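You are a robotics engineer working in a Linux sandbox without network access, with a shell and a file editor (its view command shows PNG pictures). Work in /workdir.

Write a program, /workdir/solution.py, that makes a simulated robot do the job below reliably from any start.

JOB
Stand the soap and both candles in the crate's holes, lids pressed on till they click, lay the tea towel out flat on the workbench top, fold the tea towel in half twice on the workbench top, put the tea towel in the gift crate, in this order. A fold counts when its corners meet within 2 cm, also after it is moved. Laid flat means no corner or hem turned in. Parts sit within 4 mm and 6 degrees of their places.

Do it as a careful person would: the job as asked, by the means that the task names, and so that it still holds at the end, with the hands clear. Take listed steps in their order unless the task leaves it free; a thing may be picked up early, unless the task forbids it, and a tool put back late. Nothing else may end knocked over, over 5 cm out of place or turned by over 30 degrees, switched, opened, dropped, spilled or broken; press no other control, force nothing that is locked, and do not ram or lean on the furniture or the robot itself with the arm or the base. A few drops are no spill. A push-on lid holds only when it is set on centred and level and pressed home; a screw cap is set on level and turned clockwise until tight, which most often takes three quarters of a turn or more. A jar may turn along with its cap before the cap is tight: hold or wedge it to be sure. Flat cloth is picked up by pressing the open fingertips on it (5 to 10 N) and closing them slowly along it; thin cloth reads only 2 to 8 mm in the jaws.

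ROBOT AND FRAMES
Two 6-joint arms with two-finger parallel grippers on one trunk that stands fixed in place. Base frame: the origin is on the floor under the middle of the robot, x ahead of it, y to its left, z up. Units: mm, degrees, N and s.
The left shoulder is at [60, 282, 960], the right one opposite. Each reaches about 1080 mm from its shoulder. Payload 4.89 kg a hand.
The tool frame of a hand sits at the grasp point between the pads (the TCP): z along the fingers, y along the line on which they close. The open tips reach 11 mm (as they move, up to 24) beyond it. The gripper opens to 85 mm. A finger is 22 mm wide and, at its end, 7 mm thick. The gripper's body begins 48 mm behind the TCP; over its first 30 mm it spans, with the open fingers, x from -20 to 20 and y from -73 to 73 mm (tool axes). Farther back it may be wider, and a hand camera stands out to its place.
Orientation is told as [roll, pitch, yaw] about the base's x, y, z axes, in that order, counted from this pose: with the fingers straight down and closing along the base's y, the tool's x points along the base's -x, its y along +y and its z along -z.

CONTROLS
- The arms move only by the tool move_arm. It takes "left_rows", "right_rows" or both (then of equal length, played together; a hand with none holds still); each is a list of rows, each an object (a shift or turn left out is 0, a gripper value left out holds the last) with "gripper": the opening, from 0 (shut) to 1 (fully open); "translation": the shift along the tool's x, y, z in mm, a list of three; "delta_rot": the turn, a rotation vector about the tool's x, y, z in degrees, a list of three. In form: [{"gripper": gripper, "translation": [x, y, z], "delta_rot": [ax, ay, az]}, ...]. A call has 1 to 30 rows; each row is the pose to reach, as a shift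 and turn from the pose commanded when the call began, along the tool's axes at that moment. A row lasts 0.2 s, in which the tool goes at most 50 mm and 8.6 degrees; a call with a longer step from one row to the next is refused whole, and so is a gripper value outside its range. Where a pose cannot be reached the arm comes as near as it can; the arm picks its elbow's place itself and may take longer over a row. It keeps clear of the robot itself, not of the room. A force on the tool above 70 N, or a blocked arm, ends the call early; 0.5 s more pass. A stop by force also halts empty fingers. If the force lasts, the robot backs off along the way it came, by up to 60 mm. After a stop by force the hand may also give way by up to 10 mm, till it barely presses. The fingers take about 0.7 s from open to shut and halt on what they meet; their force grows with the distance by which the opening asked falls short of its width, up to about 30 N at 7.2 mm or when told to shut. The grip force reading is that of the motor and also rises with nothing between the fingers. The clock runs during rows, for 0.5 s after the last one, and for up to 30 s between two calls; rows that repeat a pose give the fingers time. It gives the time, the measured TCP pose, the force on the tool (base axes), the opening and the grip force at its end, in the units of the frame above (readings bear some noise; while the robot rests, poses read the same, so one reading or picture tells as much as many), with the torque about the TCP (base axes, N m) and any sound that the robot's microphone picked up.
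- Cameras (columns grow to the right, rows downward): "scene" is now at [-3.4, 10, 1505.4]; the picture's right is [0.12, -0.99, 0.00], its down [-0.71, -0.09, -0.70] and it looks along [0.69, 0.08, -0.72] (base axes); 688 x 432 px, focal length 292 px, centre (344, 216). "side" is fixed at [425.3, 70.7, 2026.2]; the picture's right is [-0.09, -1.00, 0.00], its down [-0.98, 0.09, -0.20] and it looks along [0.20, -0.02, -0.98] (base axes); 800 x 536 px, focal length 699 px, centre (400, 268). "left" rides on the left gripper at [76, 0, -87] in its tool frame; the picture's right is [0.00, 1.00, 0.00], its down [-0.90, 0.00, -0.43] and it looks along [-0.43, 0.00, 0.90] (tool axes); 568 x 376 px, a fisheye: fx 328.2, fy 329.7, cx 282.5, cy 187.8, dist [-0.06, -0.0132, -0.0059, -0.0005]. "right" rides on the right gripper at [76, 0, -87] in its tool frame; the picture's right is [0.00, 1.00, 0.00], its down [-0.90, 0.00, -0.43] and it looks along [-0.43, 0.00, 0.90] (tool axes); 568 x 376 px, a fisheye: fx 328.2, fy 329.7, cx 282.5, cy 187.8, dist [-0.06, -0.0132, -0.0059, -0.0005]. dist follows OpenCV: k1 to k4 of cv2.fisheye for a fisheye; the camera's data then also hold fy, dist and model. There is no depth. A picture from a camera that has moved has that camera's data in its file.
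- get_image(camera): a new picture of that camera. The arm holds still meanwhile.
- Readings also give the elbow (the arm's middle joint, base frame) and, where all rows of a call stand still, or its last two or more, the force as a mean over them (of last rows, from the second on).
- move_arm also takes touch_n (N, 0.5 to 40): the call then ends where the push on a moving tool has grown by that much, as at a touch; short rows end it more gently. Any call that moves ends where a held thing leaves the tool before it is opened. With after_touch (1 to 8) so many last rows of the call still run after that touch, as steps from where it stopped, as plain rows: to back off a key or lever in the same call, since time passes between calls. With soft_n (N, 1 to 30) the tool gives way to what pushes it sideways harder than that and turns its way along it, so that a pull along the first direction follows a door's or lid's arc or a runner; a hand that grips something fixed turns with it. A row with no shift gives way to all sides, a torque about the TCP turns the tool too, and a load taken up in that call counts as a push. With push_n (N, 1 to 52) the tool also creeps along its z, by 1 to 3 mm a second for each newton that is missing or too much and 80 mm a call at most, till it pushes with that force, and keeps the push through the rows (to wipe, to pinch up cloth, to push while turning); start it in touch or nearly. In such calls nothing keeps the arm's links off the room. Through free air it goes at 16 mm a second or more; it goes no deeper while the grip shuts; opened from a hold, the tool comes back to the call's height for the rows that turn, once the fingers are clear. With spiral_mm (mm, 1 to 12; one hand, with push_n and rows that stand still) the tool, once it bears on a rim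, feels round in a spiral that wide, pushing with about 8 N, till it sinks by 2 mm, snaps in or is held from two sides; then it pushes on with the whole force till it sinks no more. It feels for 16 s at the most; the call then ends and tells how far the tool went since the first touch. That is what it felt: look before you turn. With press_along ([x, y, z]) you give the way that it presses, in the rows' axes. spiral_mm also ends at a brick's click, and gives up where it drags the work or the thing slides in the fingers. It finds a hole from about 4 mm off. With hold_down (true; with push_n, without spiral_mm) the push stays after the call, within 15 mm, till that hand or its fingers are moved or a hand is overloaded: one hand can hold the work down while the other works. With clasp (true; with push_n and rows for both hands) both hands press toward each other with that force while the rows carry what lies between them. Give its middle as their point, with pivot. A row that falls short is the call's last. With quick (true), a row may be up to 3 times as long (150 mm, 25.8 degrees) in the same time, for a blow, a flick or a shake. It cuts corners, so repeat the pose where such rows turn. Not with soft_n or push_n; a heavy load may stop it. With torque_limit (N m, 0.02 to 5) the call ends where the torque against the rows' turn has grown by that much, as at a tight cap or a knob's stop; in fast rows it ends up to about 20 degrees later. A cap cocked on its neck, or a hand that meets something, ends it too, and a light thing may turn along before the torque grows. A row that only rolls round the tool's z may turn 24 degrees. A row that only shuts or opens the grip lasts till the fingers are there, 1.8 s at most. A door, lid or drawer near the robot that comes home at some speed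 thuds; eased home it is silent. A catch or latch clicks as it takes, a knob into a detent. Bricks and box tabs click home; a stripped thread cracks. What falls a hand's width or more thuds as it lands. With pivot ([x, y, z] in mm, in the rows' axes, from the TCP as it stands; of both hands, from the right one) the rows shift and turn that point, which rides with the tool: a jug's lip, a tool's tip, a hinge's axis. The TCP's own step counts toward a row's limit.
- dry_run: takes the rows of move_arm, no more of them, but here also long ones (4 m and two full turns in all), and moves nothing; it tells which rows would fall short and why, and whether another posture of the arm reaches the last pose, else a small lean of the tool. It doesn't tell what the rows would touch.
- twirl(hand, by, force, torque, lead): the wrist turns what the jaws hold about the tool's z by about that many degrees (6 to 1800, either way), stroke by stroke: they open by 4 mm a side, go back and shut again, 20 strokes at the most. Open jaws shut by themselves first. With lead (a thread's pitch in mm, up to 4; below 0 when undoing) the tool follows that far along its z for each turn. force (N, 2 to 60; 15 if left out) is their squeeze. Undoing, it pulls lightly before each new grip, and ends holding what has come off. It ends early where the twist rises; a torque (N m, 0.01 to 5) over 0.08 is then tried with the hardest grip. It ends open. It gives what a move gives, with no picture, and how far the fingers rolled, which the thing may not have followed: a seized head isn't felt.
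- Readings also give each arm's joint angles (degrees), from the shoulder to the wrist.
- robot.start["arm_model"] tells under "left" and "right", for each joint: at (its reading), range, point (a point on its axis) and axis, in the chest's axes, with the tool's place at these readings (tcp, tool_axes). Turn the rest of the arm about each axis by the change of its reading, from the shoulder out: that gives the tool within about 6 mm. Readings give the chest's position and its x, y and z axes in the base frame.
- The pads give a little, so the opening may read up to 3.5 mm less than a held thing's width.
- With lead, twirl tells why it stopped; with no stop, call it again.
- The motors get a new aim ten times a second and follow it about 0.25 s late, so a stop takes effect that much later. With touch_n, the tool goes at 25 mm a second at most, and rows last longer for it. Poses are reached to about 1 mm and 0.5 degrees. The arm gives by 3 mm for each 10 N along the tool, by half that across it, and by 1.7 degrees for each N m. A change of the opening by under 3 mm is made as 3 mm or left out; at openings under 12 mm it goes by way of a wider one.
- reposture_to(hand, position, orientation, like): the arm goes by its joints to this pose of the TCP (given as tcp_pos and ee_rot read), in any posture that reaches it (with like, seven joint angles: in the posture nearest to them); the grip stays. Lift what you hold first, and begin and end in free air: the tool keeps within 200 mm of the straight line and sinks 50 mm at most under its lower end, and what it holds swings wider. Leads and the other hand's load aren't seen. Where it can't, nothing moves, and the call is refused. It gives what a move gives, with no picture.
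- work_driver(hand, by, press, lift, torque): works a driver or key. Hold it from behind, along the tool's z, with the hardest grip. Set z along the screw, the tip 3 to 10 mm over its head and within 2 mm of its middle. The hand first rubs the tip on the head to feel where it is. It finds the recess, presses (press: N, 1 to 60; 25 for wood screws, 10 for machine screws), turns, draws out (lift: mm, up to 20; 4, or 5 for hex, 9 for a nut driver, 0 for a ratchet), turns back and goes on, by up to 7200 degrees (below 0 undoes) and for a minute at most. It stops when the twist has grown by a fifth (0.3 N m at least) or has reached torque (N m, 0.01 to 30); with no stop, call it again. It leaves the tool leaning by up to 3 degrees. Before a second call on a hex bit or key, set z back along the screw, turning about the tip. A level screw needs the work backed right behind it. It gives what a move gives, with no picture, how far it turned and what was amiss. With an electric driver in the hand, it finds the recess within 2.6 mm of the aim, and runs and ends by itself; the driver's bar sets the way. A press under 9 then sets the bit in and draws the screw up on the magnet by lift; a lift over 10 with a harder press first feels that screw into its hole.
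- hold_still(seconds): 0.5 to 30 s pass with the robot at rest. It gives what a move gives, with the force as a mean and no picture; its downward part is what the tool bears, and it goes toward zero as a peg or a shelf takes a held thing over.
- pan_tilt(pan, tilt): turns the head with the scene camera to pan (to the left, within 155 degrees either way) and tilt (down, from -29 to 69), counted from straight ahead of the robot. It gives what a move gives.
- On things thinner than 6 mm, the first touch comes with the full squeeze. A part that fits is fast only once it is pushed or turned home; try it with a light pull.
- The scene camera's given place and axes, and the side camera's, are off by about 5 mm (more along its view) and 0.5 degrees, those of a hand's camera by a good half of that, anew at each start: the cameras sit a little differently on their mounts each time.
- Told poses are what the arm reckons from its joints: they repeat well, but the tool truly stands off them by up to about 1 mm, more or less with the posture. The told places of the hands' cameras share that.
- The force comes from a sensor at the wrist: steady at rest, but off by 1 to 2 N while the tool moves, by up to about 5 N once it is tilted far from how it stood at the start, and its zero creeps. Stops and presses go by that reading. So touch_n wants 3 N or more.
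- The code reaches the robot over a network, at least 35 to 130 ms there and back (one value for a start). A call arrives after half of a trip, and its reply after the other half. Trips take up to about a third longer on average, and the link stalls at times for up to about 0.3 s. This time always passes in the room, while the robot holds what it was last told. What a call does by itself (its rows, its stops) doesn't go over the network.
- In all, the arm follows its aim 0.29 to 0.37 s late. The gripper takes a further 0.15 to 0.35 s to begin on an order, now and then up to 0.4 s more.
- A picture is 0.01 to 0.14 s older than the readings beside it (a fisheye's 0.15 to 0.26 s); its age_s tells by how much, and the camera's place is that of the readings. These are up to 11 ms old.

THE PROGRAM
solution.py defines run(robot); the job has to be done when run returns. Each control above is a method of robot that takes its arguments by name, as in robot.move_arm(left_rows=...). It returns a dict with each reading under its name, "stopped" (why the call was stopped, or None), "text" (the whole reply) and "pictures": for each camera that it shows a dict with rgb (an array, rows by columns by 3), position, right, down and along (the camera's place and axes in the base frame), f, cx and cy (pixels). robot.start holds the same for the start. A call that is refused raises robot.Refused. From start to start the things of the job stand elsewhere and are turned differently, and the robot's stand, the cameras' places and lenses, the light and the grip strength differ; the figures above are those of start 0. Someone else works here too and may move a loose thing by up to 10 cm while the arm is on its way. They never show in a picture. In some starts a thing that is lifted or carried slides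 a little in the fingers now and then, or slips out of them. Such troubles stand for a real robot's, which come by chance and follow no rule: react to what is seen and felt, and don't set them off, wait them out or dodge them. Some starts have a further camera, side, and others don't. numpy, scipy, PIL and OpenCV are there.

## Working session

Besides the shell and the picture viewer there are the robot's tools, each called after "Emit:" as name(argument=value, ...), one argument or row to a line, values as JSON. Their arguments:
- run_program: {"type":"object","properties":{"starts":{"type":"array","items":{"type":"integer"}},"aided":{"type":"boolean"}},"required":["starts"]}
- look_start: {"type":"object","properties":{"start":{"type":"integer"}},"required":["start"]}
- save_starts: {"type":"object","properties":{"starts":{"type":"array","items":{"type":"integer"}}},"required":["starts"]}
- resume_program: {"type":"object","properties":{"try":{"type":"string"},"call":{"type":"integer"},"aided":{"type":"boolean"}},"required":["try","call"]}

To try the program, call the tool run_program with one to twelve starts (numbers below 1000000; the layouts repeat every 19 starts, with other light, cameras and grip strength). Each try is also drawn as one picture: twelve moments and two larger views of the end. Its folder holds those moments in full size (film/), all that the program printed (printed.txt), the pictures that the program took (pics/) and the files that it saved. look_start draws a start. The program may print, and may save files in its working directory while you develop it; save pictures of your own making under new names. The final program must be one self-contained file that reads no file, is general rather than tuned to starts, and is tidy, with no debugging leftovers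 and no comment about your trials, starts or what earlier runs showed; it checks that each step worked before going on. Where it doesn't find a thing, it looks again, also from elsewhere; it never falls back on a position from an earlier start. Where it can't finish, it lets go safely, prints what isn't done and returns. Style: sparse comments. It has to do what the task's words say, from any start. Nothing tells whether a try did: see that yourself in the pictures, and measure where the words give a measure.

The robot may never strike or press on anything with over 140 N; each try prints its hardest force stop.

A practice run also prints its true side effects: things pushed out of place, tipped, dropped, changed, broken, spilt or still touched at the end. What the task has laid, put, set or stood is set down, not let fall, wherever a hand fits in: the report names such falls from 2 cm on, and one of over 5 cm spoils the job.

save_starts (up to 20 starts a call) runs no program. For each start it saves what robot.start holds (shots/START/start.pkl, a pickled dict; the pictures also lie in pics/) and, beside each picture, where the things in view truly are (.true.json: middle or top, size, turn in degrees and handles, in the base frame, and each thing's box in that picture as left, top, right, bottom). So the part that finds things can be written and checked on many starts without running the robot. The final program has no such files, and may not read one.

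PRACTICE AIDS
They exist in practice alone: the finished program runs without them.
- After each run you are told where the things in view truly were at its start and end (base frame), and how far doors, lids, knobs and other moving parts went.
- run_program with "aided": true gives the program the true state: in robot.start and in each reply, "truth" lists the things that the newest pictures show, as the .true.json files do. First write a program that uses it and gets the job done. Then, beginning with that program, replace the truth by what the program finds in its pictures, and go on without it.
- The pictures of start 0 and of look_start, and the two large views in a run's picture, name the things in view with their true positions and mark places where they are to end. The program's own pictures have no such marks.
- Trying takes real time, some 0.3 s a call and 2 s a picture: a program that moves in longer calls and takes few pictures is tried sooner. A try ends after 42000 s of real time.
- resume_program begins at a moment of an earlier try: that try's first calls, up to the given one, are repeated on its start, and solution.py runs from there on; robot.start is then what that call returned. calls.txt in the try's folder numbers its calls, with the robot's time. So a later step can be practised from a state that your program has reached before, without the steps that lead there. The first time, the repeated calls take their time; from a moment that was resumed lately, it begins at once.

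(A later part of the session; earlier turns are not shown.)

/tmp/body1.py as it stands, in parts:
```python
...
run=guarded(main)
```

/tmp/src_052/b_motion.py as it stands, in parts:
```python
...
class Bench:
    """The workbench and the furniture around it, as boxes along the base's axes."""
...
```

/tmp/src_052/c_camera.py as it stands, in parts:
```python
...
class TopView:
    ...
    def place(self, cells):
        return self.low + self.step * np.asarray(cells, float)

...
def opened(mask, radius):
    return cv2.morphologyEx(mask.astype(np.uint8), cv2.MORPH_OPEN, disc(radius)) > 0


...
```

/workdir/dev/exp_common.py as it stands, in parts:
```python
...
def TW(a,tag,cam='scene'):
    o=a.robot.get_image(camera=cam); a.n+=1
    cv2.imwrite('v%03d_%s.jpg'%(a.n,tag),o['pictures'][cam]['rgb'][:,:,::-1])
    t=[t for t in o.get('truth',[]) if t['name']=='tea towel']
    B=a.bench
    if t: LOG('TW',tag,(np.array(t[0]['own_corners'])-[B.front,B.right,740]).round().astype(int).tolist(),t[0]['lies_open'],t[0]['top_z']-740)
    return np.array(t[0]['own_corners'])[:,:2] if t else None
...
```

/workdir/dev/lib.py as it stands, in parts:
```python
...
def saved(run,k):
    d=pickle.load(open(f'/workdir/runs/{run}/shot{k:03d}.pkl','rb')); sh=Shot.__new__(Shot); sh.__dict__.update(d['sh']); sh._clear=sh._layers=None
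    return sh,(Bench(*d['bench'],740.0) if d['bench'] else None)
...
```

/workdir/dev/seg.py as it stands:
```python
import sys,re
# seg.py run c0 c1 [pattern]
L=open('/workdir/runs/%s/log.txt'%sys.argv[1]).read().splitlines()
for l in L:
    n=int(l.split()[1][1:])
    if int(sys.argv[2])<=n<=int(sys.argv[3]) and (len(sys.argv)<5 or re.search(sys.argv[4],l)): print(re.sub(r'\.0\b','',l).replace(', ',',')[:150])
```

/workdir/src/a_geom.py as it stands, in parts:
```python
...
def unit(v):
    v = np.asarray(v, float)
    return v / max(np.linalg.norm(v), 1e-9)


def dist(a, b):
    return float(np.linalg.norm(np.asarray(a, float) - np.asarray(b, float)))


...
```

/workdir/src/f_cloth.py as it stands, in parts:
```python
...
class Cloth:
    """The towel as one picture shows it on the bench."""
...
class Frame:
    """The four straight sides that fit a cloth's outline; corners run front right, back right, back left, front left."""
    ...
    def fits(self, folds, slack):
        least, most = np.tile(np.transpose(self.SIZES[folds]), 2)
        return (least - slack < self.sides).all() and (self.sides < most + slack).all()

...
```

```bash
cd /workdir; cat dev/folds.py; python3 dev/folds.py 055 | cut -c1-200; cat dev/lib.py | head -60
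```

```text
import sys,re,glob,ast,numpy as np,itertools
def cs(l): return np.array(ast.literal_eval(l[l.index('[['):l.index(']]')+2]),float)
for d in sorted(glob.glob('/workdir/runs/%s_start*'%sys.argv[1])):
    L=open(d+'/log.txt').read().splitlines(); on=False; last=None; fr=''
    for i,l in enumerate(L):
        w=l.split(' ',3)
        if ' TW survey' in l or ' TW packed' in l: last=l
        if w[2]=='frame':
            fr=re.sub(r'\.\d','',w[3][w[3].index(']')+2:]).replace(', ',',').replace('skew ','').replace('stray ','').replace('blunt ','')
            if on:
                c=cs(last); p=lambda a,b:(c[a]-c[b])[:2].astype(int).tolist()
                print('    ',last.split()[1],str([p(0,1),p(3,2),p(0,3)]).replace(' ',''),'top',last.split()[-1],fr)
        if w[2]=='line' and not on:
            on=True; c=cs(last); print(d[-2:],w[0],'flat',[int(np.linalg.norm(c[a,:2]-c[b,:2])) for a,b in((0,1),(1,2),(2,3),(3,0))],fr,w[3].replace(' ',''))
        if on and w[2] in('TROUBLE','edge'): print('      ',w[1],w[2],w[3][:60])
        if w[2]=='STATE': on=False
21 533 flat [468, 324, 476, 322] [329,480,330,476] 4 2 3 -179(0,180)(-10,10)(36,35,(-10,20))
     c274 [[-2,0],[-4,-8],[-324,0]] top 15.0 [332,240,331,240] 6 4 4
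       c283 edge [-0.4, -7.0] 88.8 1.2
     c305 [[14,4],[-14,-12],[28,16]] top 30.0 [170,248,169,243] 9 8 10
       c305 TROUBLE the towel does not lie as it should
22 430 flat [472, 324, 474, 326] [327,478,328,477] 2 3 4 -180(0,180)(-10,10)(36,35,(-10,20))
     c220 [[-2,8],[2,16],[322,-8]] top 21.0 [328,238,326,237] 1 6 4
       c229 edge [2.5, 2.0] 89.8 1.5
     c251 [[-2,8],[10,8],[-4,2]] top 35.0 [164,241,167,248] 0 10 6
       c251 TROUBLE the towel does not lie as it should
22 758 flat [468, 324, 476, 328] [327,480,326,473] 8 2 3 179(0,180)(-10,10)(36,35,(-10,20))
     c366 [[-10,6],[-6,-4],[-328,10]] top 15.0 [336,237,328,238] 4 4 5
       c366 TROUBLE the towel does not lie as it should
25 408 flat [470, 325, 476, 326] [325,480,328,477] 5 2 3 0(180,0)(10,-10)(36,35,(20,-10))
     c218 [[-29,-12],[3,-4],[-325,0]] top 26.0 [328,237,323,234] 2 4 6
       c218 TROUBLE the towel does not lie as it should
25 974 flat [472, 324, 474, 324] [326,477,326,480] 2 3 5 -1(180,0)(10,-10)(36,35,(20,-10))
     c466 [[2,2],[5,-6],[324,2]] top 16.0 [330,238,330,239] 0 3 6
       c475 edge [2.4, 1.3] 90.3 -1.8
     c497 [[4,2],[10,-6],[-3,6]] top 14.0 [172,241,165,241] 3 4 6
     c509 [[-4,-2],[-10,6],[3,-6]] top 13.0 [166,237,168,240] 5 3 4
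       c518 edge [0.6, -1.4] 88.3 2.3
     c546 [[-2,0],[-4,4],[2,-4]] top 20.0 [161,240,165,234] 2 3 2
29 454 flat [469, 328, 473, 322] [327,479,328,475] 2 4 6 0(180,0)(10,0)(36,35,(20,0))
     c232 [[-2,-2],[-2,-2],[-324,-3]] top 10.0 [327,239,329,240] 1 3 4
       c241 edge [1.0, -0.2] 89.6 -1.2
     c263 [[6,-2],[-2,-2],[12,1]] top 28.0 [158,240,165,245] 1 4 3
     c275 [[-6,2],[2,2],[-10,0]] top 28.0 [170,241,160,237] 4 3 3
       c284 edge [-1.6, -4.6] 89.9 10.4
     c312 [[0,2],[2,1],[-18,1]] top 26.0 [151,247,143,235] 0 3 4
31 560 flat [476, 324, 472, 326] [326,478,327,474] 0 3 3 0(180,0)(10,-10)(36,35,(20,-10))
     c293 [[16,4],[14,-14],[328,-4]] top 18.0 [333,238,331,237] 4 5 7
       c302 edge [1.3, -5.9] 89.7 0.3
     c324 [[16,6],[140,-156],[2,-6]] top 31.0 [155,237,171,248] 19 11 4
       c324 TROUBLE the towel does not lie as it should
32 459 flat [473, 325, 472, 325] [328,478,328,477] 0 2 3 0(180,0)(10,-10)(36,35,(20,-10))
     c222 [[2,2],[5,-1],[324,5]] top 12.0 [332,237,329,241] 2 3 4
       c231 edge [1.6, -4.9] 90.3 -4.9
     c253 [[2,2],[9,-1],[-6,-2]] top 15.0 [172,240,161,242] 3 3 5
     c265 [[-3,-2],[-9,1],[5,3]] top 15.0 [164,239,168,239] 1 3 4
       c274 edge [1.0, 2.2] 88.3 2.8
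     c302 [[-3,-3],[-3,1],[4,1]] top 20.0 [161,240,168,234] 0 2 3
34 415 flat [472, 324, 471, 324] [328,478,328,478] 0 2 3 -180(0,180)(-10,10)(36,35,(-10,20))
     c217 [[2,-2],[3,-4],[325,2]] top 20.0 [329,239,333,241] 2 9 13
       c217 TROUBLE the towel does not lie as it should
34 729 flat [475, 325, 470, 325] [328,479,330,478] 2 3 4 -179(0,180)(-10,10)(36,35,(-10,20))
     c347 [[-2,-3],[-2,-5],[326,0]] top 19.0 [327,240,333,242] 1 8 12
       c347 TROUBLE the towel does not lie as it should
35 421 flat [472, 328, 474, 323] [328,479,328,474] 3 3 4 -180(0,180)(-30,20)(12,35,(-30,30))
       c205 TROUBLE stopped in row 4 (left hand): the held thing left the tool; 
     c215 [[4,430],[0,404],[-324,20]] top 39.0 [321,419,320,440] 17 33 8
       c215 TROUBLE the towel does not lie as it should
35 598 flat [472, 328, 474, 327] [328,480,328,475] 6 2 2 179(0,180)(-30,20)(12,35,(-30,30))
     c308 [[-41,-12],[9,8],[-329,4]] top 27.0 [330,244,327,215] 1 4 4
       c308 TROUBLE the towel does not lie as it should
37 397 flat [470, 326, 477, 326] [329,479,328,476] 6 2 3 179(0,180)(-10,10)(36,35,(-10,20))
     c213 [[4,0],[2,4],[-326,-3]] top 10.0 [332,238,330,239] 4 3 4
       c222 edge [0.0, -5.9] 89.3 -1.0
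     c244 [[4,3],[4,2],[10,11]] top 21.0 [163,239,163,245] 3 5 7
     c256 [[-4,-2],[-4,-2],[-10,-10]] top 22.0 [166,244,167,239] 2 5 8
       c256 TROUBLE the towel does not lie as it should
     c260 [[-4,-2],[-4,-2],[-10,-10]] top 22.0 [166,244,167,240] 3 5 8
       c260 TROUBLE the towel does not lie as it should
38 427 flat [475, 324, 470, 327] [328,481,329,477] 1 3 4 180(0,180)(-20,20)(36,35,(-30,20))
     c216 [[3,0],[-1,-1],[327,-2]] top 7.0 [329,239,330,240] 2 2 4
       c225 edge [0.0, -1.1] 88.4 -2.0
     c247 [[3,-1],[8,-3],[-2,0]] top 15.0 [167,240,164,243] 1 2 3
     c259 [[-3,0],[-8,3],[1,0]] top 15.0 [164,241,166,242] 3 2 2
       c268 edge [-0.4, -1.9] 88.3 0.0
     c296 [[-3,-1],[-6,0],[1,-1]] top 19.0 [162,240,160,235] 3 4 3
import glob,json,pickle,sys,os
sys.path.insert(0,'/workdir/dev')
exec(''.join(open(f).read() for f in sorted(glob.glob('/workdir/src/[a-z]_*.py'))))
from room import things
LOG=lambda *a:None
def rot_of(r): return Rotation.from_euler('xyz',r,degrees=True).as_matrix()@FINGERS_DOWN
def start_shot(s,cam):
    st=pickle.load(open(f'/workdir/shots/{s}/start.pkl','rb'))
    poses={h:(np.array(st[h+'_tcp_pos']),rot_of(st[h+'_ee_rot'])) for h in HANDS}
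    return Shot(st['pictures'][cam],poses,{h:st[h+'_finger_gap'] for h in HANDS},cam if cam in HANDS else None)
def true_bench(s):
    b=[t for t in things(s%19) if t['name']=='workbench top'][0]['top']
    return Bench(b[0]-229.5,b[1]-590,740.0)
def file_shot(path,gap=85):
    c=json.load(open(path.replace('.png','.json'))); c['rgb']=cv2.imread(path)[:,:,::-1].copy()
    cam=path.split('_')[-1][:-4]
    if cam not in HANDS: return Shot(c)
    A=np.column_stack([c[k] for k in('right','down','along')]); M=np.array([[0,1,0],[-.9025,0,-.4307],[-.4307,0,.9025]]).T
    R=A@M.T; p=np.array(c['position'])-R@[76,0,-87]
    return Shot(c,{cam:(p,R)},{cam:gap},cam)
def draw_cloth(cl,marks=(),ymax=760):
    v=cl.view; im=v.rgb.clip(0,255).astype(np.uint8).copy(); im[~cl.seen]//=2
    f=lambda p:tuple(int(round(t)) for t in ((np.array(p[:2])-v.low)/v.step)[::-1])
    if cl.found:
        for p,r in zip(cl.outline[::2],cl.real[::2]): cv2.circle(im,f(p),0,(0,160,0) if r else (255,0,255))
        for c in cl.corners:
            cv2.circle(im,f(c.tip),5,(0,0,255) if c.true else (255,255,0),1)
            if c.true:
                cv2.line(im,f(c.tip),f(c.tip+c.hem*c.run),(255,0,0)); cv2.line(im,f(c.tip),f(c.tip+c.edge*c.run),(0,0,255))
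    for m in marks: cv2.drawMarker(im,f(m),(0,255,255),0,8)
    return np.ascontiguousarray(im[:,:ymax][::-1,::-1])
def sheet(ims,cols,path='/workdir/viz/m.png',labels=None,scale=1):
    h=max(i.shape[0] for i in ims);w=max(i.shape[1] for i in ims)
    W=np.zeros((h*((len(ims)+cols-1)//cols),w*min(cols,len(ims)),3),np.uint8)
    for k,i in enumerate(ims):
        W[k//cols*h:k//cols*h+i.shape[0],k%cols*w:k%cols*w+i.shape[1]]=i
        if labels: cv2.putText(W,str(labels[k]),(k%cols*w+4,k//cols*h+18),0,0.55/min(scale,1),(0,255,255),1 if scale>0.7 else 2)
    if scale!=1: W=cv2.resize(W,None,fx=scale,fy=scale,interpolation=cv2.INTER_AREA if scale<1 else cv2.INTER_CUBIC)
    cv2.imwrite(path,W[:,:,::-1])
def saved(run,k):
    d=pickle.load(open(f'/workdir/runs/{run}/shot{k:03d}.pkl','rb')); sh=Shot.__new__(Shot); sh.__dict__.update(d['sh']); sh._clear=sh._layers=None
    return sh,(Bench(*d['bench'],740.0) if d['bench'] else None)
def true_crate(s):
    c=[t for t in things(s%19) if t['name']=='gift crate' and 'centre' in t][0]; return Crate(c['centre'][:2],c['yaw'])
```

```bash
cd /workdir; cat dev/g2.py; python3 dev/g2.py 055 | cut -c1-220; python3 dev/seg.py 055_start21 272 306
```

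```text
import sys,re,glob,ast,numpy as np
def cs(l): return np.array(ast.literal_eval(l[l.index('[['):l.index(']]')+2]),float)
for d in sorted(glob.glob('/workdir/runs/%s_start*'%sys.argv[1])):
    L=open(d+'/log.txt').read().splitlines()
    for i,l in enumerate(L):
        if ' TW stood' in l:
            seq=[[m for m in L[:i] if ' TW survey' in m][-1]]+[m for m in L[i:i+12] if ' TW ' in m][:5]
            c0=cs(seq[0]); o=np.argsort(c0[:,0])
            if c0[o[-1],0]<200: continue
            fr=sorted(o[:2],key=lambda k:c0[k,1]); bk=sorted(o[2:],key=lambda k:c0[k,1])
            print(d[-2:],l.split()[1],[m.split(' ',3)[3] for m in L[:i] if m.split()[2]=='line'][-1])
            y0=c0[bk,1].mean()
            for m in seq:
                c=cs(m)-[0,y0,0]; print('    %-7s'%m.split()[3],'front',str(c[fr].astype(int).tolist()).replace(' ',''),'back',str(c[bk].astype(int).tolist()).replace(' ',''))
21 c292 90 (0, 0) (-10, 20) (0, -10, (-10, 20))
    survey  front [[-24,4,-10],[-34,6,2]] back [[292,-4,3],[296,4,1]]
    stood   front [[8,22,39],[18,34,38]] back [[292,-4,3],[296,4,1]]
    pinch   front [[22,20,37],[24,30,43]] back [[282,-8,4],[296,4,1]]
    hung    front [[126,10,145],[126,22,152]] back [[290,-8,4],[304,4,1]]
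    down    front [[266,14,34],[266,26,42]] back [[290,-10,7],[304,2,1]]
    survey  front [[304,2,12],[318,6,1]] back [[290,-10,2],[304,2,1]]
22 c238 90 (0, 0) (0, 0) (0, -10, (0, 0))
    survey  front [[-26,-3,-8],[-30,11,-1]] back [[296,-5,1],[294,5,3]]
    stood   front [[2,1,37],[8,17,38]] back [[296,-5,1],[294,5,3]]
    pinch   front [[20,3,34],[22,17,36]] back [[296,-5,1],[294,5,3]]
    hung    front [[126,-9,140],[126,5,144]] back [[300,-3,1],[296,5,3]]
    down    front [[264,-7,34],[264,7,37]] back [[304,-5,1],[302,5,3]]
    survey  front [[292,-11,6],[302,-3,4]] back [[300,-9,1],[298,-1,3]]
25 c484 90 (0, 0) (0, 0) (0, -10, (0, 0))
    survey  front [[-24,-3,-4],[-28,1,-8]] back [[297,-1,1],[299,1,1]]
    stood   front [[9,7,40],[7,13,39]] back [[297,-1,1],[299,1,1]]
    pinch   front [[24,5,40],[21,9,35]] back [[297,-1,1],[299,1,1]]
    hung    front [[127,-3,149],[128,1,142]] back [[299,1,1],[301,1,1]]
    down    front [[268,1,41],[268,3,34]] back [[304,-1,1],[308,1,2]]
    survey  front [[311,-5,7],[301,1,7]] back [[304,-1,1],[308,1,1]]
29 c250 90 (0, 0) (0, 0) (0, -10, (0, 0))
    survey  front [[-32,1,-5],[-28,2,-12]] back [[290,-1,1],[294,1,1]]
    stood   front [[18,16,41],[8,13,41]] back [[290,-1,1],[294,1,1]]
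    pinch   front [[24,12,42],[22,11,38]] back [[290,-1,1],[294,1,1]]
    hung    front [[124,6,149],[124,4,144]] back [[292,-1,1],[296,1,1]]
    down    front [[264,8,44],[264,7,38]] back [[296,1,3],[298,0,1]]
    survey  front [[310,-1,1],[304,1,8]] back [[298,-2,2],[300,0,1]]
31 c311 90 (0, 0) (0, 10) (0, -10, (0, 10))
    survey  front [[-26,5,-4],[-36,19,-14]] back [[284,-3,3],[300,3,1]]
    stood   front [[-2,27,36],[-28,33,37]] back [[284,-3,3],[300,3,1]]
    pinch   front [[22,27,33],[34,45,37]] back [[284,-3,3],[300,3,1]]
    hung    front [[130,19,143],[124,143,16]] back [[284,-1,3],[300,3,1]]
    down    front [[270,25,30],[160,165,8]] back [[286,-3,4],[300,1,1]]
    survey  front [[300,9,10],[160,165,8]] back [[286,-3,3],[302,3,1]]
32 c240 90 (0, 0) (0, 0) (0, -10, (0, 0))
    survey  front [[-26,-4,0],[-28,-3,-8]] back [[297,-1,1],[299,1,2]]
    stood   front [[11,9,41],[9,10,38]] back [[297,-1,1],[299,1,2]]
    pinch   front [[23,8,40],[20,8,35]] back [[297,-1,1],[299,1,2]]
    hung    front [[129,2,149],[130,2,142]] back [[298,-1,1],[301,1,2]]
    down    front [[270,10,40],[270,10,33]] back [[305,-2,1],[308,0,2]]
    survey  front [[314,2,4],[305,3,8]] back [[306,-2,1],[308,0,2]]
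37 c231 90 (0, 0) (0, 10) (0, -10, (0, 10))
    survey  front [[-30,4,-3],[-28,5,-15]] back [[292,-2,1],[294,2,3]]
    stood   front [[8,31,41],[2,27,41]] back [[292,-2,1],[294,2,3]]
    pinch   front [[24,25,42],[22,25,40]] back [[292,-2,2],[294,1,3]]
    hung    front [[128,16,150],[128,15,146]] back [[294,-1,2],[296,2,3]]
    down    front [[266,18,40],[266,20,37]] back [[302,-2,1],[304,0,2]]
    survey  front [[316,11,1],[312,8,9]] back [[302,-2,1],[306,0,2]]
38 c234 90 (0, 0) (0, 0) (0, -10, (0, 0))
    survey  front [[-32,10,-2],[-29,11,-9]] back [[290,0,1],[292,0,2]]
    stood   front [[9,17,40],[6,18,36]] back [[290,0,1],[292,0,2]]
    pinch   front [[23,15,37],[20,17,34]] back [[290,0,1],[292,0,2]]
    hung    front [[124,3,145],[123,4,140]] back [[293,0,1],[295,0,2]]
    down    front [[263,4,38],[262,5,33]] back [[299,0,1],[301,-1,2]]
    survey  front [[304,-1,4],[296,2,6]] back [[299,0,1],[302,-1,2]]
593 c274 TW survey [[20,256,11],[22,256,1],[348,264,1],[344,256,3]] 0.5 15
593 c274 frame [16.9,251] [332.6,240.6,331.7,240.8] skew 6 stray 4.6 blunt 4.7
604 c278 wiped [[0.6,-0.1,1.8],[0.5,0.2,2.1]] [[2,-1,5],[1,-2,5]]
611 c283 TW survey [[-34,324,2],[-24,322,-10],[296,322,1],[292,314,3]] 0.5 14
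611 c283 edge [-0.4,-7] 88.8 1.2
611 c283 line 90 (0,0) (-10,20) (0,-10,(-10,20))
619 c288 edges 1049 0.9
634 c292 TW stood [[18,352,38],[8,340,39],[296,322,1],[292,314,3]] 0.5 47
635 c294 TW pinch [[24,348,43],[22,338,37],[296,322,1],[282,310,4]] 0.5 43
642 c296 slack 9.2 [[-0.1,-1.5,0.1],[0.5,2,-1.5]] [2.8,2.4]
642 c297 TW hung [[126,340,152],[126,328,145],[304,322,1],[290,310,4]] 0.3 152
646 c299 TW down [[266,344,42],[266,332,34],[304,320,1],[290,308,7]] 0.2 42
662 c305 TW survey [[318,324,1],[304,320,12],[304,320,1],[290,308,2]] 0.3 30
662 c305 frame [143.1,304.7] [170.8,248.1,169.8,243.2] skew 9.1 stray 8.2 blunt 10.5
662 c305 TROUBLE the towel does not lie as it should
```

```bash
cd /workdir/dev; cat tv2.py; Y0=150 Y1=600 X1=300 python3 tv2.py 4 1.05 055_start21:304 055_start22:250 055_start25:496 055_start29:262 055_start32:252 055_start37:243 055_start38:246 055_start31:323
```

```text
from lib import *
# tv2.py cols scale run:k,k  -> top views with a 50 mm grid (x -50..350 up, y from y0)
ims=[];L=[]
y0=int(os.environ.get('Y0',170)); y1=int(os.environ.get('Y1',530)); x1=int(os.environ.get('X1',350))
for a in sys.argv[3:]:
    run,ks=a.split(':')
    for k in ks.split(','):
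        sh,B=saved(run,int(k))
        v=TopView(sh,(B.front-50,B.right+y0),(B.front+x1,B.right+y1),741,0.5)
        im=v.rgb.clip(0,255).astype(np.uint8).copy(); im[~v.seen]//=2
        for x in range(0,x1,50): im[(x+50)*2,::6]=(0,0,255)
        for y in range(-(-y0//50)*50,y1,50): im[::6,(y-y0)*2]=(0,0,255)
        ims.append(np.ascontiguousarray(im[::-1,::-1])); L.append(run[4:]+' '+k)
sheet(ims,int(sys.argv[1]),labels=L,scale=float(sys.argv[2]))
```

View /workdir/viz/m.png

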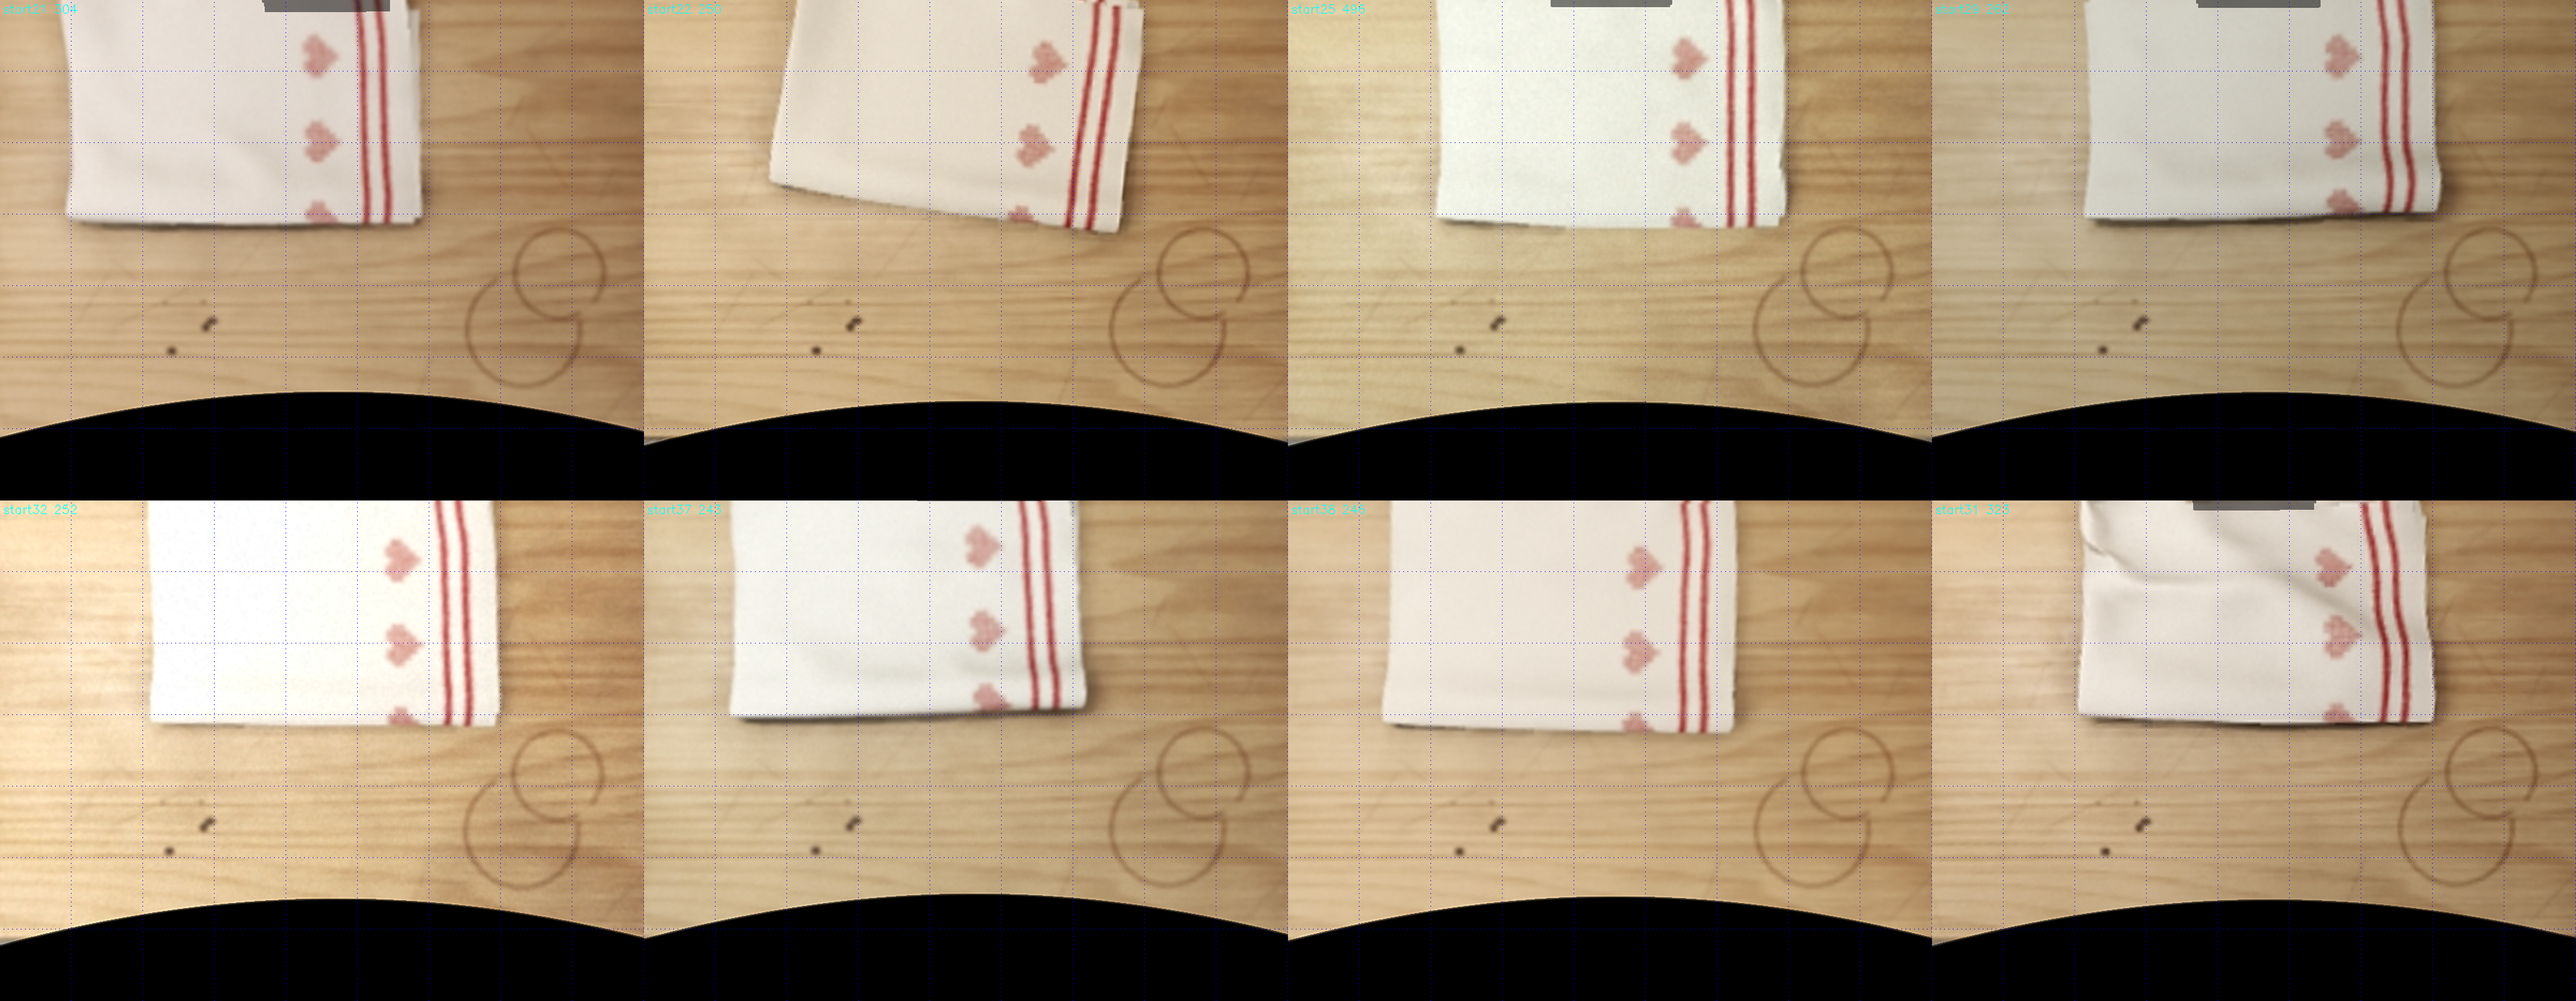

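```bash
cd /workdir/dev; cat > hearts.py <<'EOF'
from lib import *
import re,ast
def cs(l): return np.array(ast.literal_eval(l[l.index('[['):l.index(']]')+2]),float)
def hearts(cl):
    ink=cl.mask&(cl.red>0.3*np.percentile(cl.red[cl.mask],99))
    lab,n=ndimage.label(opened(ink,6))
    return cl.view.place(np.array(ndimage.center_of_mass(lab>0,lab,range(1,n+1))).reshape(-1,2))
for d in sorted(sum((glob.glob('/workdir/runs/%s_start*'%r) for r in sys.argv[1:]),[])):
    L=open(d+'/log.txt').read().splitlines(); run=d.split('/')[-1]
    for l in L:
        if ' TW survey' in l or ' TW packed' in l: last=l
        if l.split()[2]!='frame': continue
        k=int(last.split()[1][1:])-1
        try: sh,B=saved(run,k)
        except Exception as e: continue
        if 'packed' in last:
            y=cs(last)[:,1].mean()+B.right; B=Bench(B.front,y-320,752)
        cl=Cloth(sh,B)
        if not cl.found: continue
        F=Frame(cl); f=[i for i in range(3) if F.fits(i,22)]
        if not f: continue
        H=hearts(cl); out=[]
        for i in range(4):
            c=F.corners[i]; hem=unit(F.corners[i^1]-c); edge=unit(F.corners[3-i]-c)
            o=np.column_stack([(H-c)@hem,(H-c)@edge])-[32,64] if len(H) else np.zeros((1,2))+99
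            j=np.argmin(np.linalg.norm(o,axis=1))
            out.append(o[j].round().astype(int).tolist() if np.linalg.norm(o[j])<60 else '-')
        c=cs(last)[:,:2]
        t=0 if f[0]==0 else max(dist(c[0],c[1]),dist(c[2],c[3])) if f[0]==1 else max(dist(a,b) for a in c for b in c)
        print(run[1:3],run[9:],k,'P' if 'packed' in last else ' ',f[0],'true %3.0f'%t,len(H),str(out).replace(' ','').replace("'",''),F.sides.round().astype(int),'%.0f %.0f'%(F.skew,F.stray),F.blunt.round().astype(int))
EOF
python3 hearts.py 055 052 | sort -k4,4 -s | cut -c1-150
```

```text
52 19 525   0 true   0 8 [[14,-31],-,[16,0],[11,0]] [325 450 328 448] 3 43 [17 47 22  4]
52 19 689   0 true   0 9 [[12,-2],[14,1],[14,0],[14,-1]] [327 480 329 474] 4 3 [5 3 1 3]
52 20 192   0 true   0 10 [[13,0],[14,1],[16,1],[13,-1]] [327 479 328 474] 0 4 [5 2 2 5]
52 20 342   0 true   0 10 [[15,1],[13,1],[15,2],[13,0]] [326 479 328 478] 4 3 [5 2 4 3]
52 20 509   0 true   0 10 [[14,0],[13,2],[15,0],[14,-1]] [327 479 328 475] 1 4 [6 4 1 6]
52 20 619   0 true   0 10 [[12,-2],[15,1],[13,0],[15,1]] [327 478 327 474] 10 4 [5 0 2 6]
52 20 806   0 true   0 10 [[11,-2],[15,3],[14,0],[11,0]] [326 479 326 471] 9 2 [3 4 2 1]
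52 21 515   0 true   0 10 [[10,-3],[15,2],[14,-1],[15,0]] [325 480 326 472] 17 14 [ 5  2 18  3]
52 21 557   0 true   0 10 [[13,-1],[14,2],[13,0],[15,0]] [328 481 327 475] 9 13 [ 4  2 18  5]
52 21 597   0 true   0 10 [[13,-1],[14,2],[14,0],[16,-1]] [329 482 327 476] 7 13 [ 6  1 18  6]
52 21 637   0 true   0 10 [[13,-1],[14,2],[13,0],[15,-1]] [328 483 326 475] 7 13 [ 4  2 18  5]
52 21 719   0 true   0 10 [[12,0],[15,1],[15,1],[12,0]] [326 482 329 476] 3 10 [ 4  2 14  1]
52 21 761   0 true   0 10 [[12,-1],[-5,1],[-5,0],[12,0]] [308 482 310 475] 7 3 [4 1 2 4]
52 21 812   0 true   0 10 [[12,-1],[-4,1],[-6,0],[12,0]] [309 482 311 475] 6 3 [4 2 2 3]
52 21 852   0 true   0 10 [[12,-1],[-5,1],[-4,0],[12,0]] [309 483 311 475] 4 3 [3 1 2 5]
52 21 935   0 true   0 10 [[13,0],[14,2],[11,-1],[14,-1]] [327 479 325 478] 10 9 [ 3  1 12  8]
52 22 182   0 true   0 6 [[13,0],[-7,1],-,[14,-2]] [309 481 310 478] 2 3 [2 1 0 1]
52 22 224   0 true   0 5 [[13,-1],[-7,0],-,-] [310 481 311 475] 0 3 [4 0 0 5]
52 22 275   0 true   0 6 [[14,-1],[-6,0],-,[14,-2]] [310 481 311 476] 2 3 [2 1 2 4]
52 22 315   0 true   0 5 [[14,0],[-6,0],-,-] [311 480 310 476] 0 3 [2 1 1 5]
52 22 493   0 true   0 8 [[13,1],[14,1],[14,-1],[9,-3]] [327 481 324 477] 8 2 [3 3 2 2]
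52 22 703   0 true   0 9 [[13,-1],[8,-1],[13,-2],[14,-2]] [323 477 328 478] 3 30 [ 4 29  5  4]
52 22 745   0 true   0 7 [[13,-1],[-18,-3],[-8,-1],[15,-2]] [297 481 310 477] 5 3 [2 3 2 4]
52 23 291   0 true   0 10 [[13,0],[13,2],[15,3],[10,-1]] [325 484 328 475] 11 4 [2 1 0 4]
52 23 523   0 true   0 10 [[12,-2],[-7,-1],[10,2],[16,2]] [305 479 324 476] 2 8 [3 4 1 4]
52 23 567   0 true   0 10 [[13,-2],[-3,1],[-4,1],[15,0]] [311 482 313 475] 4 4 [3 2 1 5]
52 24 741   0 true   0 7 [[11,-2],[14,0],[6,-2],[15,-1]] [324 478 319 477] 12 6 [2 2 1 7]
52 25 403   0 true   0 9 [[13,-1],[-4,-1],[-3,-1],[11,-1]] [309 479 311 476] 3 4 [3 2 1 2]
52 25 445   0 true   0 8 [[13,-1],[-5,-1],[-5,-2],[12,-2]] [308 479 310 475] 3 4 [5 1 1 5]
52 25 500   0 true   0 8 [[13,0],[-5,0],[-5,0],[12,-1]] [309 481 309 477] 1 4 [5 3 1 5]
52 25 542   0 true   0 9 [[13,-1],[-5,0],[-5,-1],[12,-1]] [308 479 309 476] 0 4 [5 2 1 6]
52 25 615   0 true   0 8 [[13,-1],[-5,0],[-6,-3],[12,0]] [308 479 308 476] 0 4 [6 2 2 5]
52 25 657   0 true   0 9 [[12,-1],[-5,0],[-6,-2],[12,0]] [309 480 309 477] 0 5 [7 3 1 4]
52 25 714   0 true   0 10 [[12,-1],[-5,1],[-7,-1],[11,0]] [308 481 309 477] 1 5 [7 3 1 4]
52 25 754   0 true   0 9 [[13,0],[-5,0],[-5,-2],[12,-1]] [309 480 310 476] 1 5 [7 2 2 6]
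52 25 913   0 true   0 10 [[11,-2],[-3,0],[-5,-2],[13,0]] [308 479 310 476] 11 3 [2 1 0 2]
52 25 953   0 true   0 10 [[12,-2],[-3,0],[-5,-2],[12,0]] [310 480 311 475] 4 4 [5 1 1 5]
52 26 192   0 true   0 10 [[15,1],[13,1],[15,2],[14,-1]] [328 481 330 475] 6 3 [3 2 3 4]
52 26 730   0 true   0 10 [[15,1],[12,1],[15,1],[11,0]] [327 480 327 479] 7 12 [ 3  1 17  4]
52 26 770   0 true   0 10 [[15,0],[-4,0],[-5,0],[13,-3]] [312 481 311 475] 5 4 [6 0 2 4]
52 26 819   0 true   0 10 [[15,0],[-4,0],[-5,1],[14,-3]] [312 481 311 475] 3 4 [3 1 3 4]
52 26 861   0 true   0 10 [[15,-1],[-4,0],[-5,1],[14,-2]] [311 481 311 474] 1 4 [4 1 3 4]
52 27 576   0 true   0 10 [[12,0],[13,2],[17,1],[13,0]] [324 483 330 476] 6 9 [ 5 12  2  2]
52 27 627   0 true   0 10 [[13,0],[14,2],[17,1],[13,0]] [326 482 330 475] 6 10 [ 5 15  2  3]
52 27 678   0 true   0 10 [[13,0],[14,2],[16,2],[13,0]] [327 482 330 477] 5 3 [5 4 3 4]
52 27 831   0 true   0 10 [[14,0],[14,2],[14,2],[13,0]] [328 483 328 478] 4 4 [6 1 2 2]
52 28 193   0 true   0 9 [[15,1],[14,2],[13,-1],[13,-1]] [329 481 328 479] 1 3 [4 2 0 4]
52 28 583   0 true   0 10 [[12,-1],[16,2],[14,0],[12,0]] [328 482 328 478] 6 3 [4 3 2 5]
52 28 676   0 true   0 10 [[14,-1],[13,2],[15,1],[15,1]] [327 482 330 479] 1 3 [2 3 4 3]
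52 28 767   0 true   0 9 [[13,0],[14,1],[16,0],[12,-1]] [328 482 330 477] 1 3 [2 0 2 5]
52 28 927   0 true   0 10 [[14,1],[13,2],[14,2],[15,-1]] [327 484 330 478] 0 4 [4 3 2 4]
52 29 168   0 true   0 10 [[13,0],[15,1],[15,0],[14,-1]] [329 480 329 476] 2 5 [4 8 1 4]
52 29 217   0 true   0 9 [[13,0],[15,1],[15,0],[15,-1]] [329 481 330 476] 1 5 [3 7 2 4]
55 21 251   0 true   0 10 [[14,0],[15,1],[17,0],[13,-1]] [329 481 331 477] 4 3 [3 1 0 3]
55 22 197   0 true   0 6 [[15,0],[13,0],-,[14,-2]] [328 478 328 477] 2 3 [3 3 3 4]
55 22 343   0 true   0 6 [[11,-2],[15,1],-,[10,-1]] [327 480 327 473] 8 3 [1 3 1 4]
55 25 195   0 true   0 10 [[12,-1],[15,1],[15,0],[12,0]] [325 480 329 478] 5 2 [3 3 3 3]
55 25 434   0 true   0 10 [[14,1],[12,0],[13,-1],[15,0]] [326 478 327 480] 2 4 [3 5 3 6]
55 29 167   0 true   0 10 [[12,-1],[16,1],[14,-1],[14,0]] [329 479 327 476] 6 5 [4 8 0 3]
55 29 209   0 true   0 10 [[12,-1],[14,1],[14,0],[15,0]] [327 480 329 476] 2 4 [2 7 2 3]
55 29 446   0 true   0 9 [[14,-1],[12,1],[13,-2],[13,0]] [327 479 328 479] 2 20 [ 4  4 28  4]
55 29 486   0 true   0 8 [[13,-1],[13,1],[14,0],[15,-1]] [327 480 330 476] 2 20 [ 5  4 27  6]
55 31 243   0 true   0 6 [[14,-1],[13,1],-,[14,-3]] [327 479 328 474] 0 3 [3 2 3 2]
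55 32 199   0 true   0 8 [[15,0],[13,0],-,[16,1]] [328 479 328 477] 0 3 [3 4 1 2]
55 33 190   0 true   0 10 [[13,-1],[13,2],[13,0],[13,0]] [326 481 327 476] 0 20 [ 3  3 28  3]
55 33 230   0 true   0 10 [[13,0],[13,2],[12,0],[15,1]] [326 480 326 480] 3 21 [ 4  2 30  5]
55 33 272   0 true   0 10 [[14,-1],[13,2],[12,0],[15,0]] [327 481 328 476] 1 20 [ 3  2 27  5]
55 33 314   0 true   0 10 [[14,-1],[13,2],[12,0],[14,0]] [328 481 327 476] 1 21 [ 4  2 29  5]
55 34 194   0 true   0 9 [[14,1],[13,1],[13,-1],[13,-2]] [329 479 328 478] 1 3 [3 3 3 4]
55 34 324   0 true   0 9 [[14,0],[14,1],[14,-1],[14,-1]] [328 480 330 478] 2 3 [4 4 3 5]
55 35 194   0 true   0 6 [[13,0],[15,1],-,[11,-1]] [328 479 329 475] 4 4 [3 2 2 5]
55 35 276   0 true   0 7 [[11,-2],[16,2],-,[12,1]] [328 481 328 476] 7 2 [3 1 1 2]
55 36 261   0 true   0 10 [[12,-1],[16,2],[5,-4],[21,2]] [327 472 315 480] 21 15 [ 2  3 20 24]
55 36 406   0 true   0 10 [[12,-1],[15,2],[15,-1],[12,-1]] [327 481 330 475] 6 20 [ 2  6 29  4]
55 36 446   0 true   0 10 [[12,-1],[13,2],[15,0],[13,0]] [326 481 330 475] 3 20 [ 2  5 29  5]
55 36 486   0 true   0 10 [[12,-1],[13,2],[14,0],[12,0]] [326 482 330 476] 2 20 [ 2  4 29  6]
55 37 190   0 true   0 10 [[12,0],[16,1],[14,0],[14,0]] [329 480 329 476] 7 2 [3 4 0 3]
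55 38 193   0 true   0 9 [[14,-1],[14,1],[14,0],[14,-1]] [329 481 330 477] 1 3 [3 3 3 4]
52 19 710   1 true   7 5 [[22,0],[14,2],-,-] [334 240 328 238] 1 3 [5 5 3 1]
52 20 213   1 true   4 5 [[12,1],[15,1],-,-] [327 240 328 241] 3 3 [5 2 2 1]
52 20 363   1 true   5 5 [[15,1],[14,1],-,-] [329 239 329 242] 1 3 [5 3 0 1]
52 20 530   1 true   4 5 [[14,4],[14,5],-,-] [327 238 330 233] 1 4 [8 4 5 4]
52 20 543   1 true   4 5 [[14,4],[14,6],-,-] [327 238 330 233] 1 4 [8 4 5 3]
52 20 640   1 true  16 5 [[15,13],[14,6],-,-] [328 239 330 240] 1 3 [4 1 3 2]
52 20 827   1 true  10 5 [[21,1],[15,1],-,-] [335 239 330 238] 0 3 [4 3 1 3]
52 22 514   1 true   6 5 [[13,1],[19,0],-,-] [334 240 329 240] 1 4 [4 4 2 2]
52 23 312   1 true  14 5 [[14,1],[23,3],-,-] [337 242 331 241] 3 4 [2 7 2 3]
52 23 325   1 true  14 5 [[14,1],[22,2],-,-] [337 242 331 241] 1 4 [2 6 1 3]
52 24 762   1 true  19 4 [[30,2],[12,1],-,-] [343 234 325 241] 0 10 [11  3  8  3]
52 24 775   1 true  19 5 [[29,2],[12,1],-,-] [341 235 325 241] 2 10 [10  4  9  3]
52 26 213   1 true   2 5 [[15,0],[15,2],-,-] [331 239 331 241] 4 2 [3 2 0 2]
52 27 699   1 true  20 5 [[11,1],[22,3],-,-] [333 241 330 241] 5 9 [ 4  5 12  2]
52 27 712   1 true  20 5 [[11,1],[22,3],-,-] [333 241 330 241] 6 8 [ 3  5 12  2]
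52 27 852   1 true  16 5 [[8,8],[27,3],-,-] [335 239 333 239] 4 7 [8 3 1 7]
52 28 214   1 true  24 5 [[17,1],[12,2],-,-] [332 240 330 240] 0 3 [5 4 1 1]
52 28 788   1 true   6 5 [[17,0],[10,0],-,-] [327 240 332 241] 4 7 [6 1 1 1]
52 28 948   1 true  11 5 [[23,1],[12,4],-,-] [334 239 328 235] 1 6 [5 6 2 2]
52 29 238   1 true   6 5 [[12,2],[18,1],-,-] [331 240 328 241] 2 4 [4 4 2 1]
55 21 273   1 true   9 5 [[12,0],[20,2],-,-] [333 241 332 241] 6 5 [3 5 3 2]
55 22 219   1 true  16 4 [[17,13],[13,11],-,-] [328 239 327 237] 1 7 [4 4 4 1]
55 22 365   1 true  12 5 [[20,-1],[17,3],-,-] [336 237 328 238] 4 4 [5 5 0 2]
55 22 378   1 true  12 5 [[20,-1],[16,3],-,-] [336 237 329 238] 4 4 [6 5 1 2]
55 25 217   1 true  31 5 [[43,9],[18,5],-,-] [329 238 324 235] 2 5 [3 3 2 7]
55 25 230   1 true  31 5 [[43,9],[17,5],-,-] [329 238 324 235] 2 5 [3 3 1 7]
55 25 465   1 true   8 5 [[18,1],[10,0],-,-] [330 238 330 240] 0 4 [6 5 1 2]
55 29 231   1 true   3 5 [[12,1],[15,0],-,-] [327 240 330 240] 2 4 [2 4 2 1]
55 31 292   1 true  20 5 [[9,13],[26,4],-,-] [333 238 331 238] 5 6 [7 4 1 4]
55 32 221   1 true   5 5 [[18,1],[13,1],-,-] [332 237 330 241] 3 3 [4 5 1 1]
55 34 216   1 true   5 5 [[16,1],[11,0],-,-] [330 239 334 242] 2 9 [ 4  3 14  2]
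55 34 229   1 true   5 5 [[16,1],[11,0],-,-] [330 239 334 242] 1 9 [ 4  2 13  2]
55 34 346   1 true   5 5 [[14,0],[12,0],-,-] [328 240 334 242] 1 9 [ 3  4 13  2]
55 34 359   1 true   5 5 [[13,0],[12,1],-,-] [328 241 334 242] 2 8 [ 3  4 12  1]
55 35 307   1 true  43 5 [[7,1],[23,2],-,-] [330 245 327 215] 1 5 [0 5 1 1]
55 35 320   1 true  43 5 [[7,1],[22,3],-,-] [330 244 328 216] 0 5 [0 5 1 1]
55 37 212   1 true   4 5 [[14,1],[16,2],-,-] [333 239 330 240] 5 3 [3 4 0 1]
55 38 215   1 true   3 5 [[16,0],[13,1],-,-] [329 240 330 241] 2 3 [4 3 1 2]
52 19 739   2 true   9 2 [[27,3],[20,2],-,-] [169 240 164 242] 0 2 [3 3 0 2]
52 19 751   2 true   9 2 [-,-,[24,1],[19,3]] [164 240 166 240] 2 2 [2 2 2 2]
52 20 242   2 true  30 3 [[-21,2],[23,14],-,-] [179 244 160 241] 3 12 [ 4 15  1  2]
52 20 255   2 true  30 3 [[-21,3],[23,14],-,-] [179 244 161 241] 3 12 [ 4 15  1  3]
52 20 392   2 true  17 3 [[21,2],[24,3],-,-] [163 253 177 242] 8 19 [ 2  1 22  1]
52 20 405   2 true  17 3 [[21,1],[24,4],-,-] [162 254 176 242] 7 20 [ 2  2 23  1]
52 20 669   2 true  18 3 [[-24,3],[16,5],-,-] [164 246 165 247] 1 8 [ 2 10  0  3]
52 20 682   2 true  18 3 [[24,3],[16,6],-,-] [163 246 164 245] 2 9 [ 2 11  0  3]
52 20 856   2 true  16 2 [[22,8],[23,12],-,-] [174 245 164 241] 1 7 [5 9 4 4]
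52 20 868   2 true  16 1 [-,-,-,[23,13]] [163 240 173 245] 3 7 [3 2 4 9]
52 22 543   2 true  24 2 [[29,4],[24,-3],-,-] [176 238 170 245] 5 10 [ 4  5 12  2]
52 22 556   2 true  24 3 [[-22,6],[23,-2],-,-] [175 238 169 243] 5 10 [ 4  4 13  2]
52 26 243   2 true   9 2 [[25,5],[21,2],-,-] [169 238 166 244] 0 2 [3 3 1 2]
52 26 255   2 true   9 2 [-,-,[26,4],[20,3]] [167 242 168 240] 2 2 [2 2 3 3]
52 27 881   2 true  44 3 [[18,4],[29,19],-,-] [171 255 165 246] 14 18 [ 1 19  6  4]
52 27 894   2 true  44 3 [[18,4],[27,18],-,-] [167 254 165 245] 11 14 [ 1 15  8  4]
52 28 243   2 true  32 2 [[24,6],[23,4],-,-] [171 240 164 244] 0 5 [2 7 1 1]
52 28 255   2 true  30 2 [-,-,[26,3],[23,6]] [166 243 174 241] 5 5 [0 1 1 6]
52 28 817   2 true  19 2 [[-26,4],[26,11],-,-] [170 243 161 245] 10 9 [ 3 12  1  2]
52 28 830   2 true  19 3 [[20,4],[27,12],-,-] [169 244 161 243] 12 9 [ 2 12  1  3]
52 28 977   2 true  27 3 [[22,6],[37,18],-,-] [168 253 164 244] 9 13 [ 1 17  0  4]
52 29 268   2 true  66 1 [[21,3],-,-,-] [160 238 162 243] 3 4 [3 1 1 3]
52 29 280   2 true  66 1 [-,-,[20,1],-] [166 239 161 235] 4 3 [1 4 0 2]
55 21 304   2 true  32 3 [[-24,9],[22,5],-,-] [171 248 170 243] 9 8 [ 5 10  2  3]
55 21 317   2 true  32 3 [[-23,9],[28,8],-,-] [178 247 167 243] 2 10 [ 5 14  1  3]
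55 22 250   2 true  13 2 [[21,1],[20,-3],-,-] [165 241 168 248] 0 10 [3 6 2 5]
55 22 263   2 true  13 2 [[20,1],[21,-1],-,-] [164 241 167 246] 0 7 [3 6 3 5]
55 25 496   2 true  12 2 [[29,6],[21,3],-,-] [172 241 165 241] 4 5 [7 1 3 3]
55 25 508   2 true  12 2 [-,-,[23,1],[20,4]] [166 237 168 240] 6 4 [2 2 5 3]
55 29 262   2 true  12 3 [[20,3],[18,-1],-,-] [158 241 165 245] 1 4 [3 4 3 3]
55 29 274   2 true  10 2 [-,-,[21,0],[16,-1]] [170 241 161 237] 4 3 [2 4 0 3]
55 31 323   2 true 215 1 [-,[11,-7],-,-] [155 237 171 249] 20 12 [4 2 3 3]
55 31 336   2 true 215 2 [[32,1],[13,-3],-,-] [154 237 161 246] 12 8 [4 2 1 3]
55 32 252   2 true   9 2 [[27,6],[23,3],-,-] [172 240 162 242] 4 4 [5 5 0 1]
55 32 264   2 true   9 2 [-,-,[23,2],[22,3]] [164 240 168 240] 1 3 [0 1 3 5]
55 37 243   2 true  19 3 [[-23,3],[17,4],-,-] [164 240 164 245] 3 6 [1 7 1 3]
55 37 255   2 true  18 2 [-,-,[26,3],[17,4]] [167 244 167 240] 3 6 [1 2 1 8]
55 37 259   2 true  18 2 [-,-,[29,3],[18,4]] [166 244 168 240] 3 5 [1 3 1 8]
55 37 272   2 true  18 2 [-,-,[26,3],[18,4]] [166 243 167 240] 3 6 [1 3 1 9]
55 38 246   2 true   9 2 [[22,3],[20,1],-,-] [168 241 165 244] 1 3 [3 3 1 2]
55 38 258   2 true   9 2 [-,-,[22,3],[21,4]] [164 242 167 243] 3 2 [1 2 2 3]
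52 19 787 P 2 true 220 2 [-,-,[19,2],[6,-12]] [153 244 147 222] 1 15 [1 6 4 3]
52 20 912 P 2 true  13 1 [-,-,-,[21,3]] [161 238 175 235] 8 6 [4 3 7 6]
55 25 545 P 2 true   6 2 [-,-,[28,4],[15,1]] [162 241 166 235] 2 3 [1 2 2 1]
55 29 311 P 2 true  18 2 [-,-,[14,3],[11,-2]] [152 248 143 235] 0 3 [4 4 3 4]
55 32 301 P 2 true   8 2 [-,-,[30,2],[16,-1]] [162 241 169 235] 0 3 [0 2 2 3]
55 38 295 P 2 true   6 2 [-,-,[25,3],[15,-2]] [162 240 161 235] 3 4 [0 2 3 3]
```

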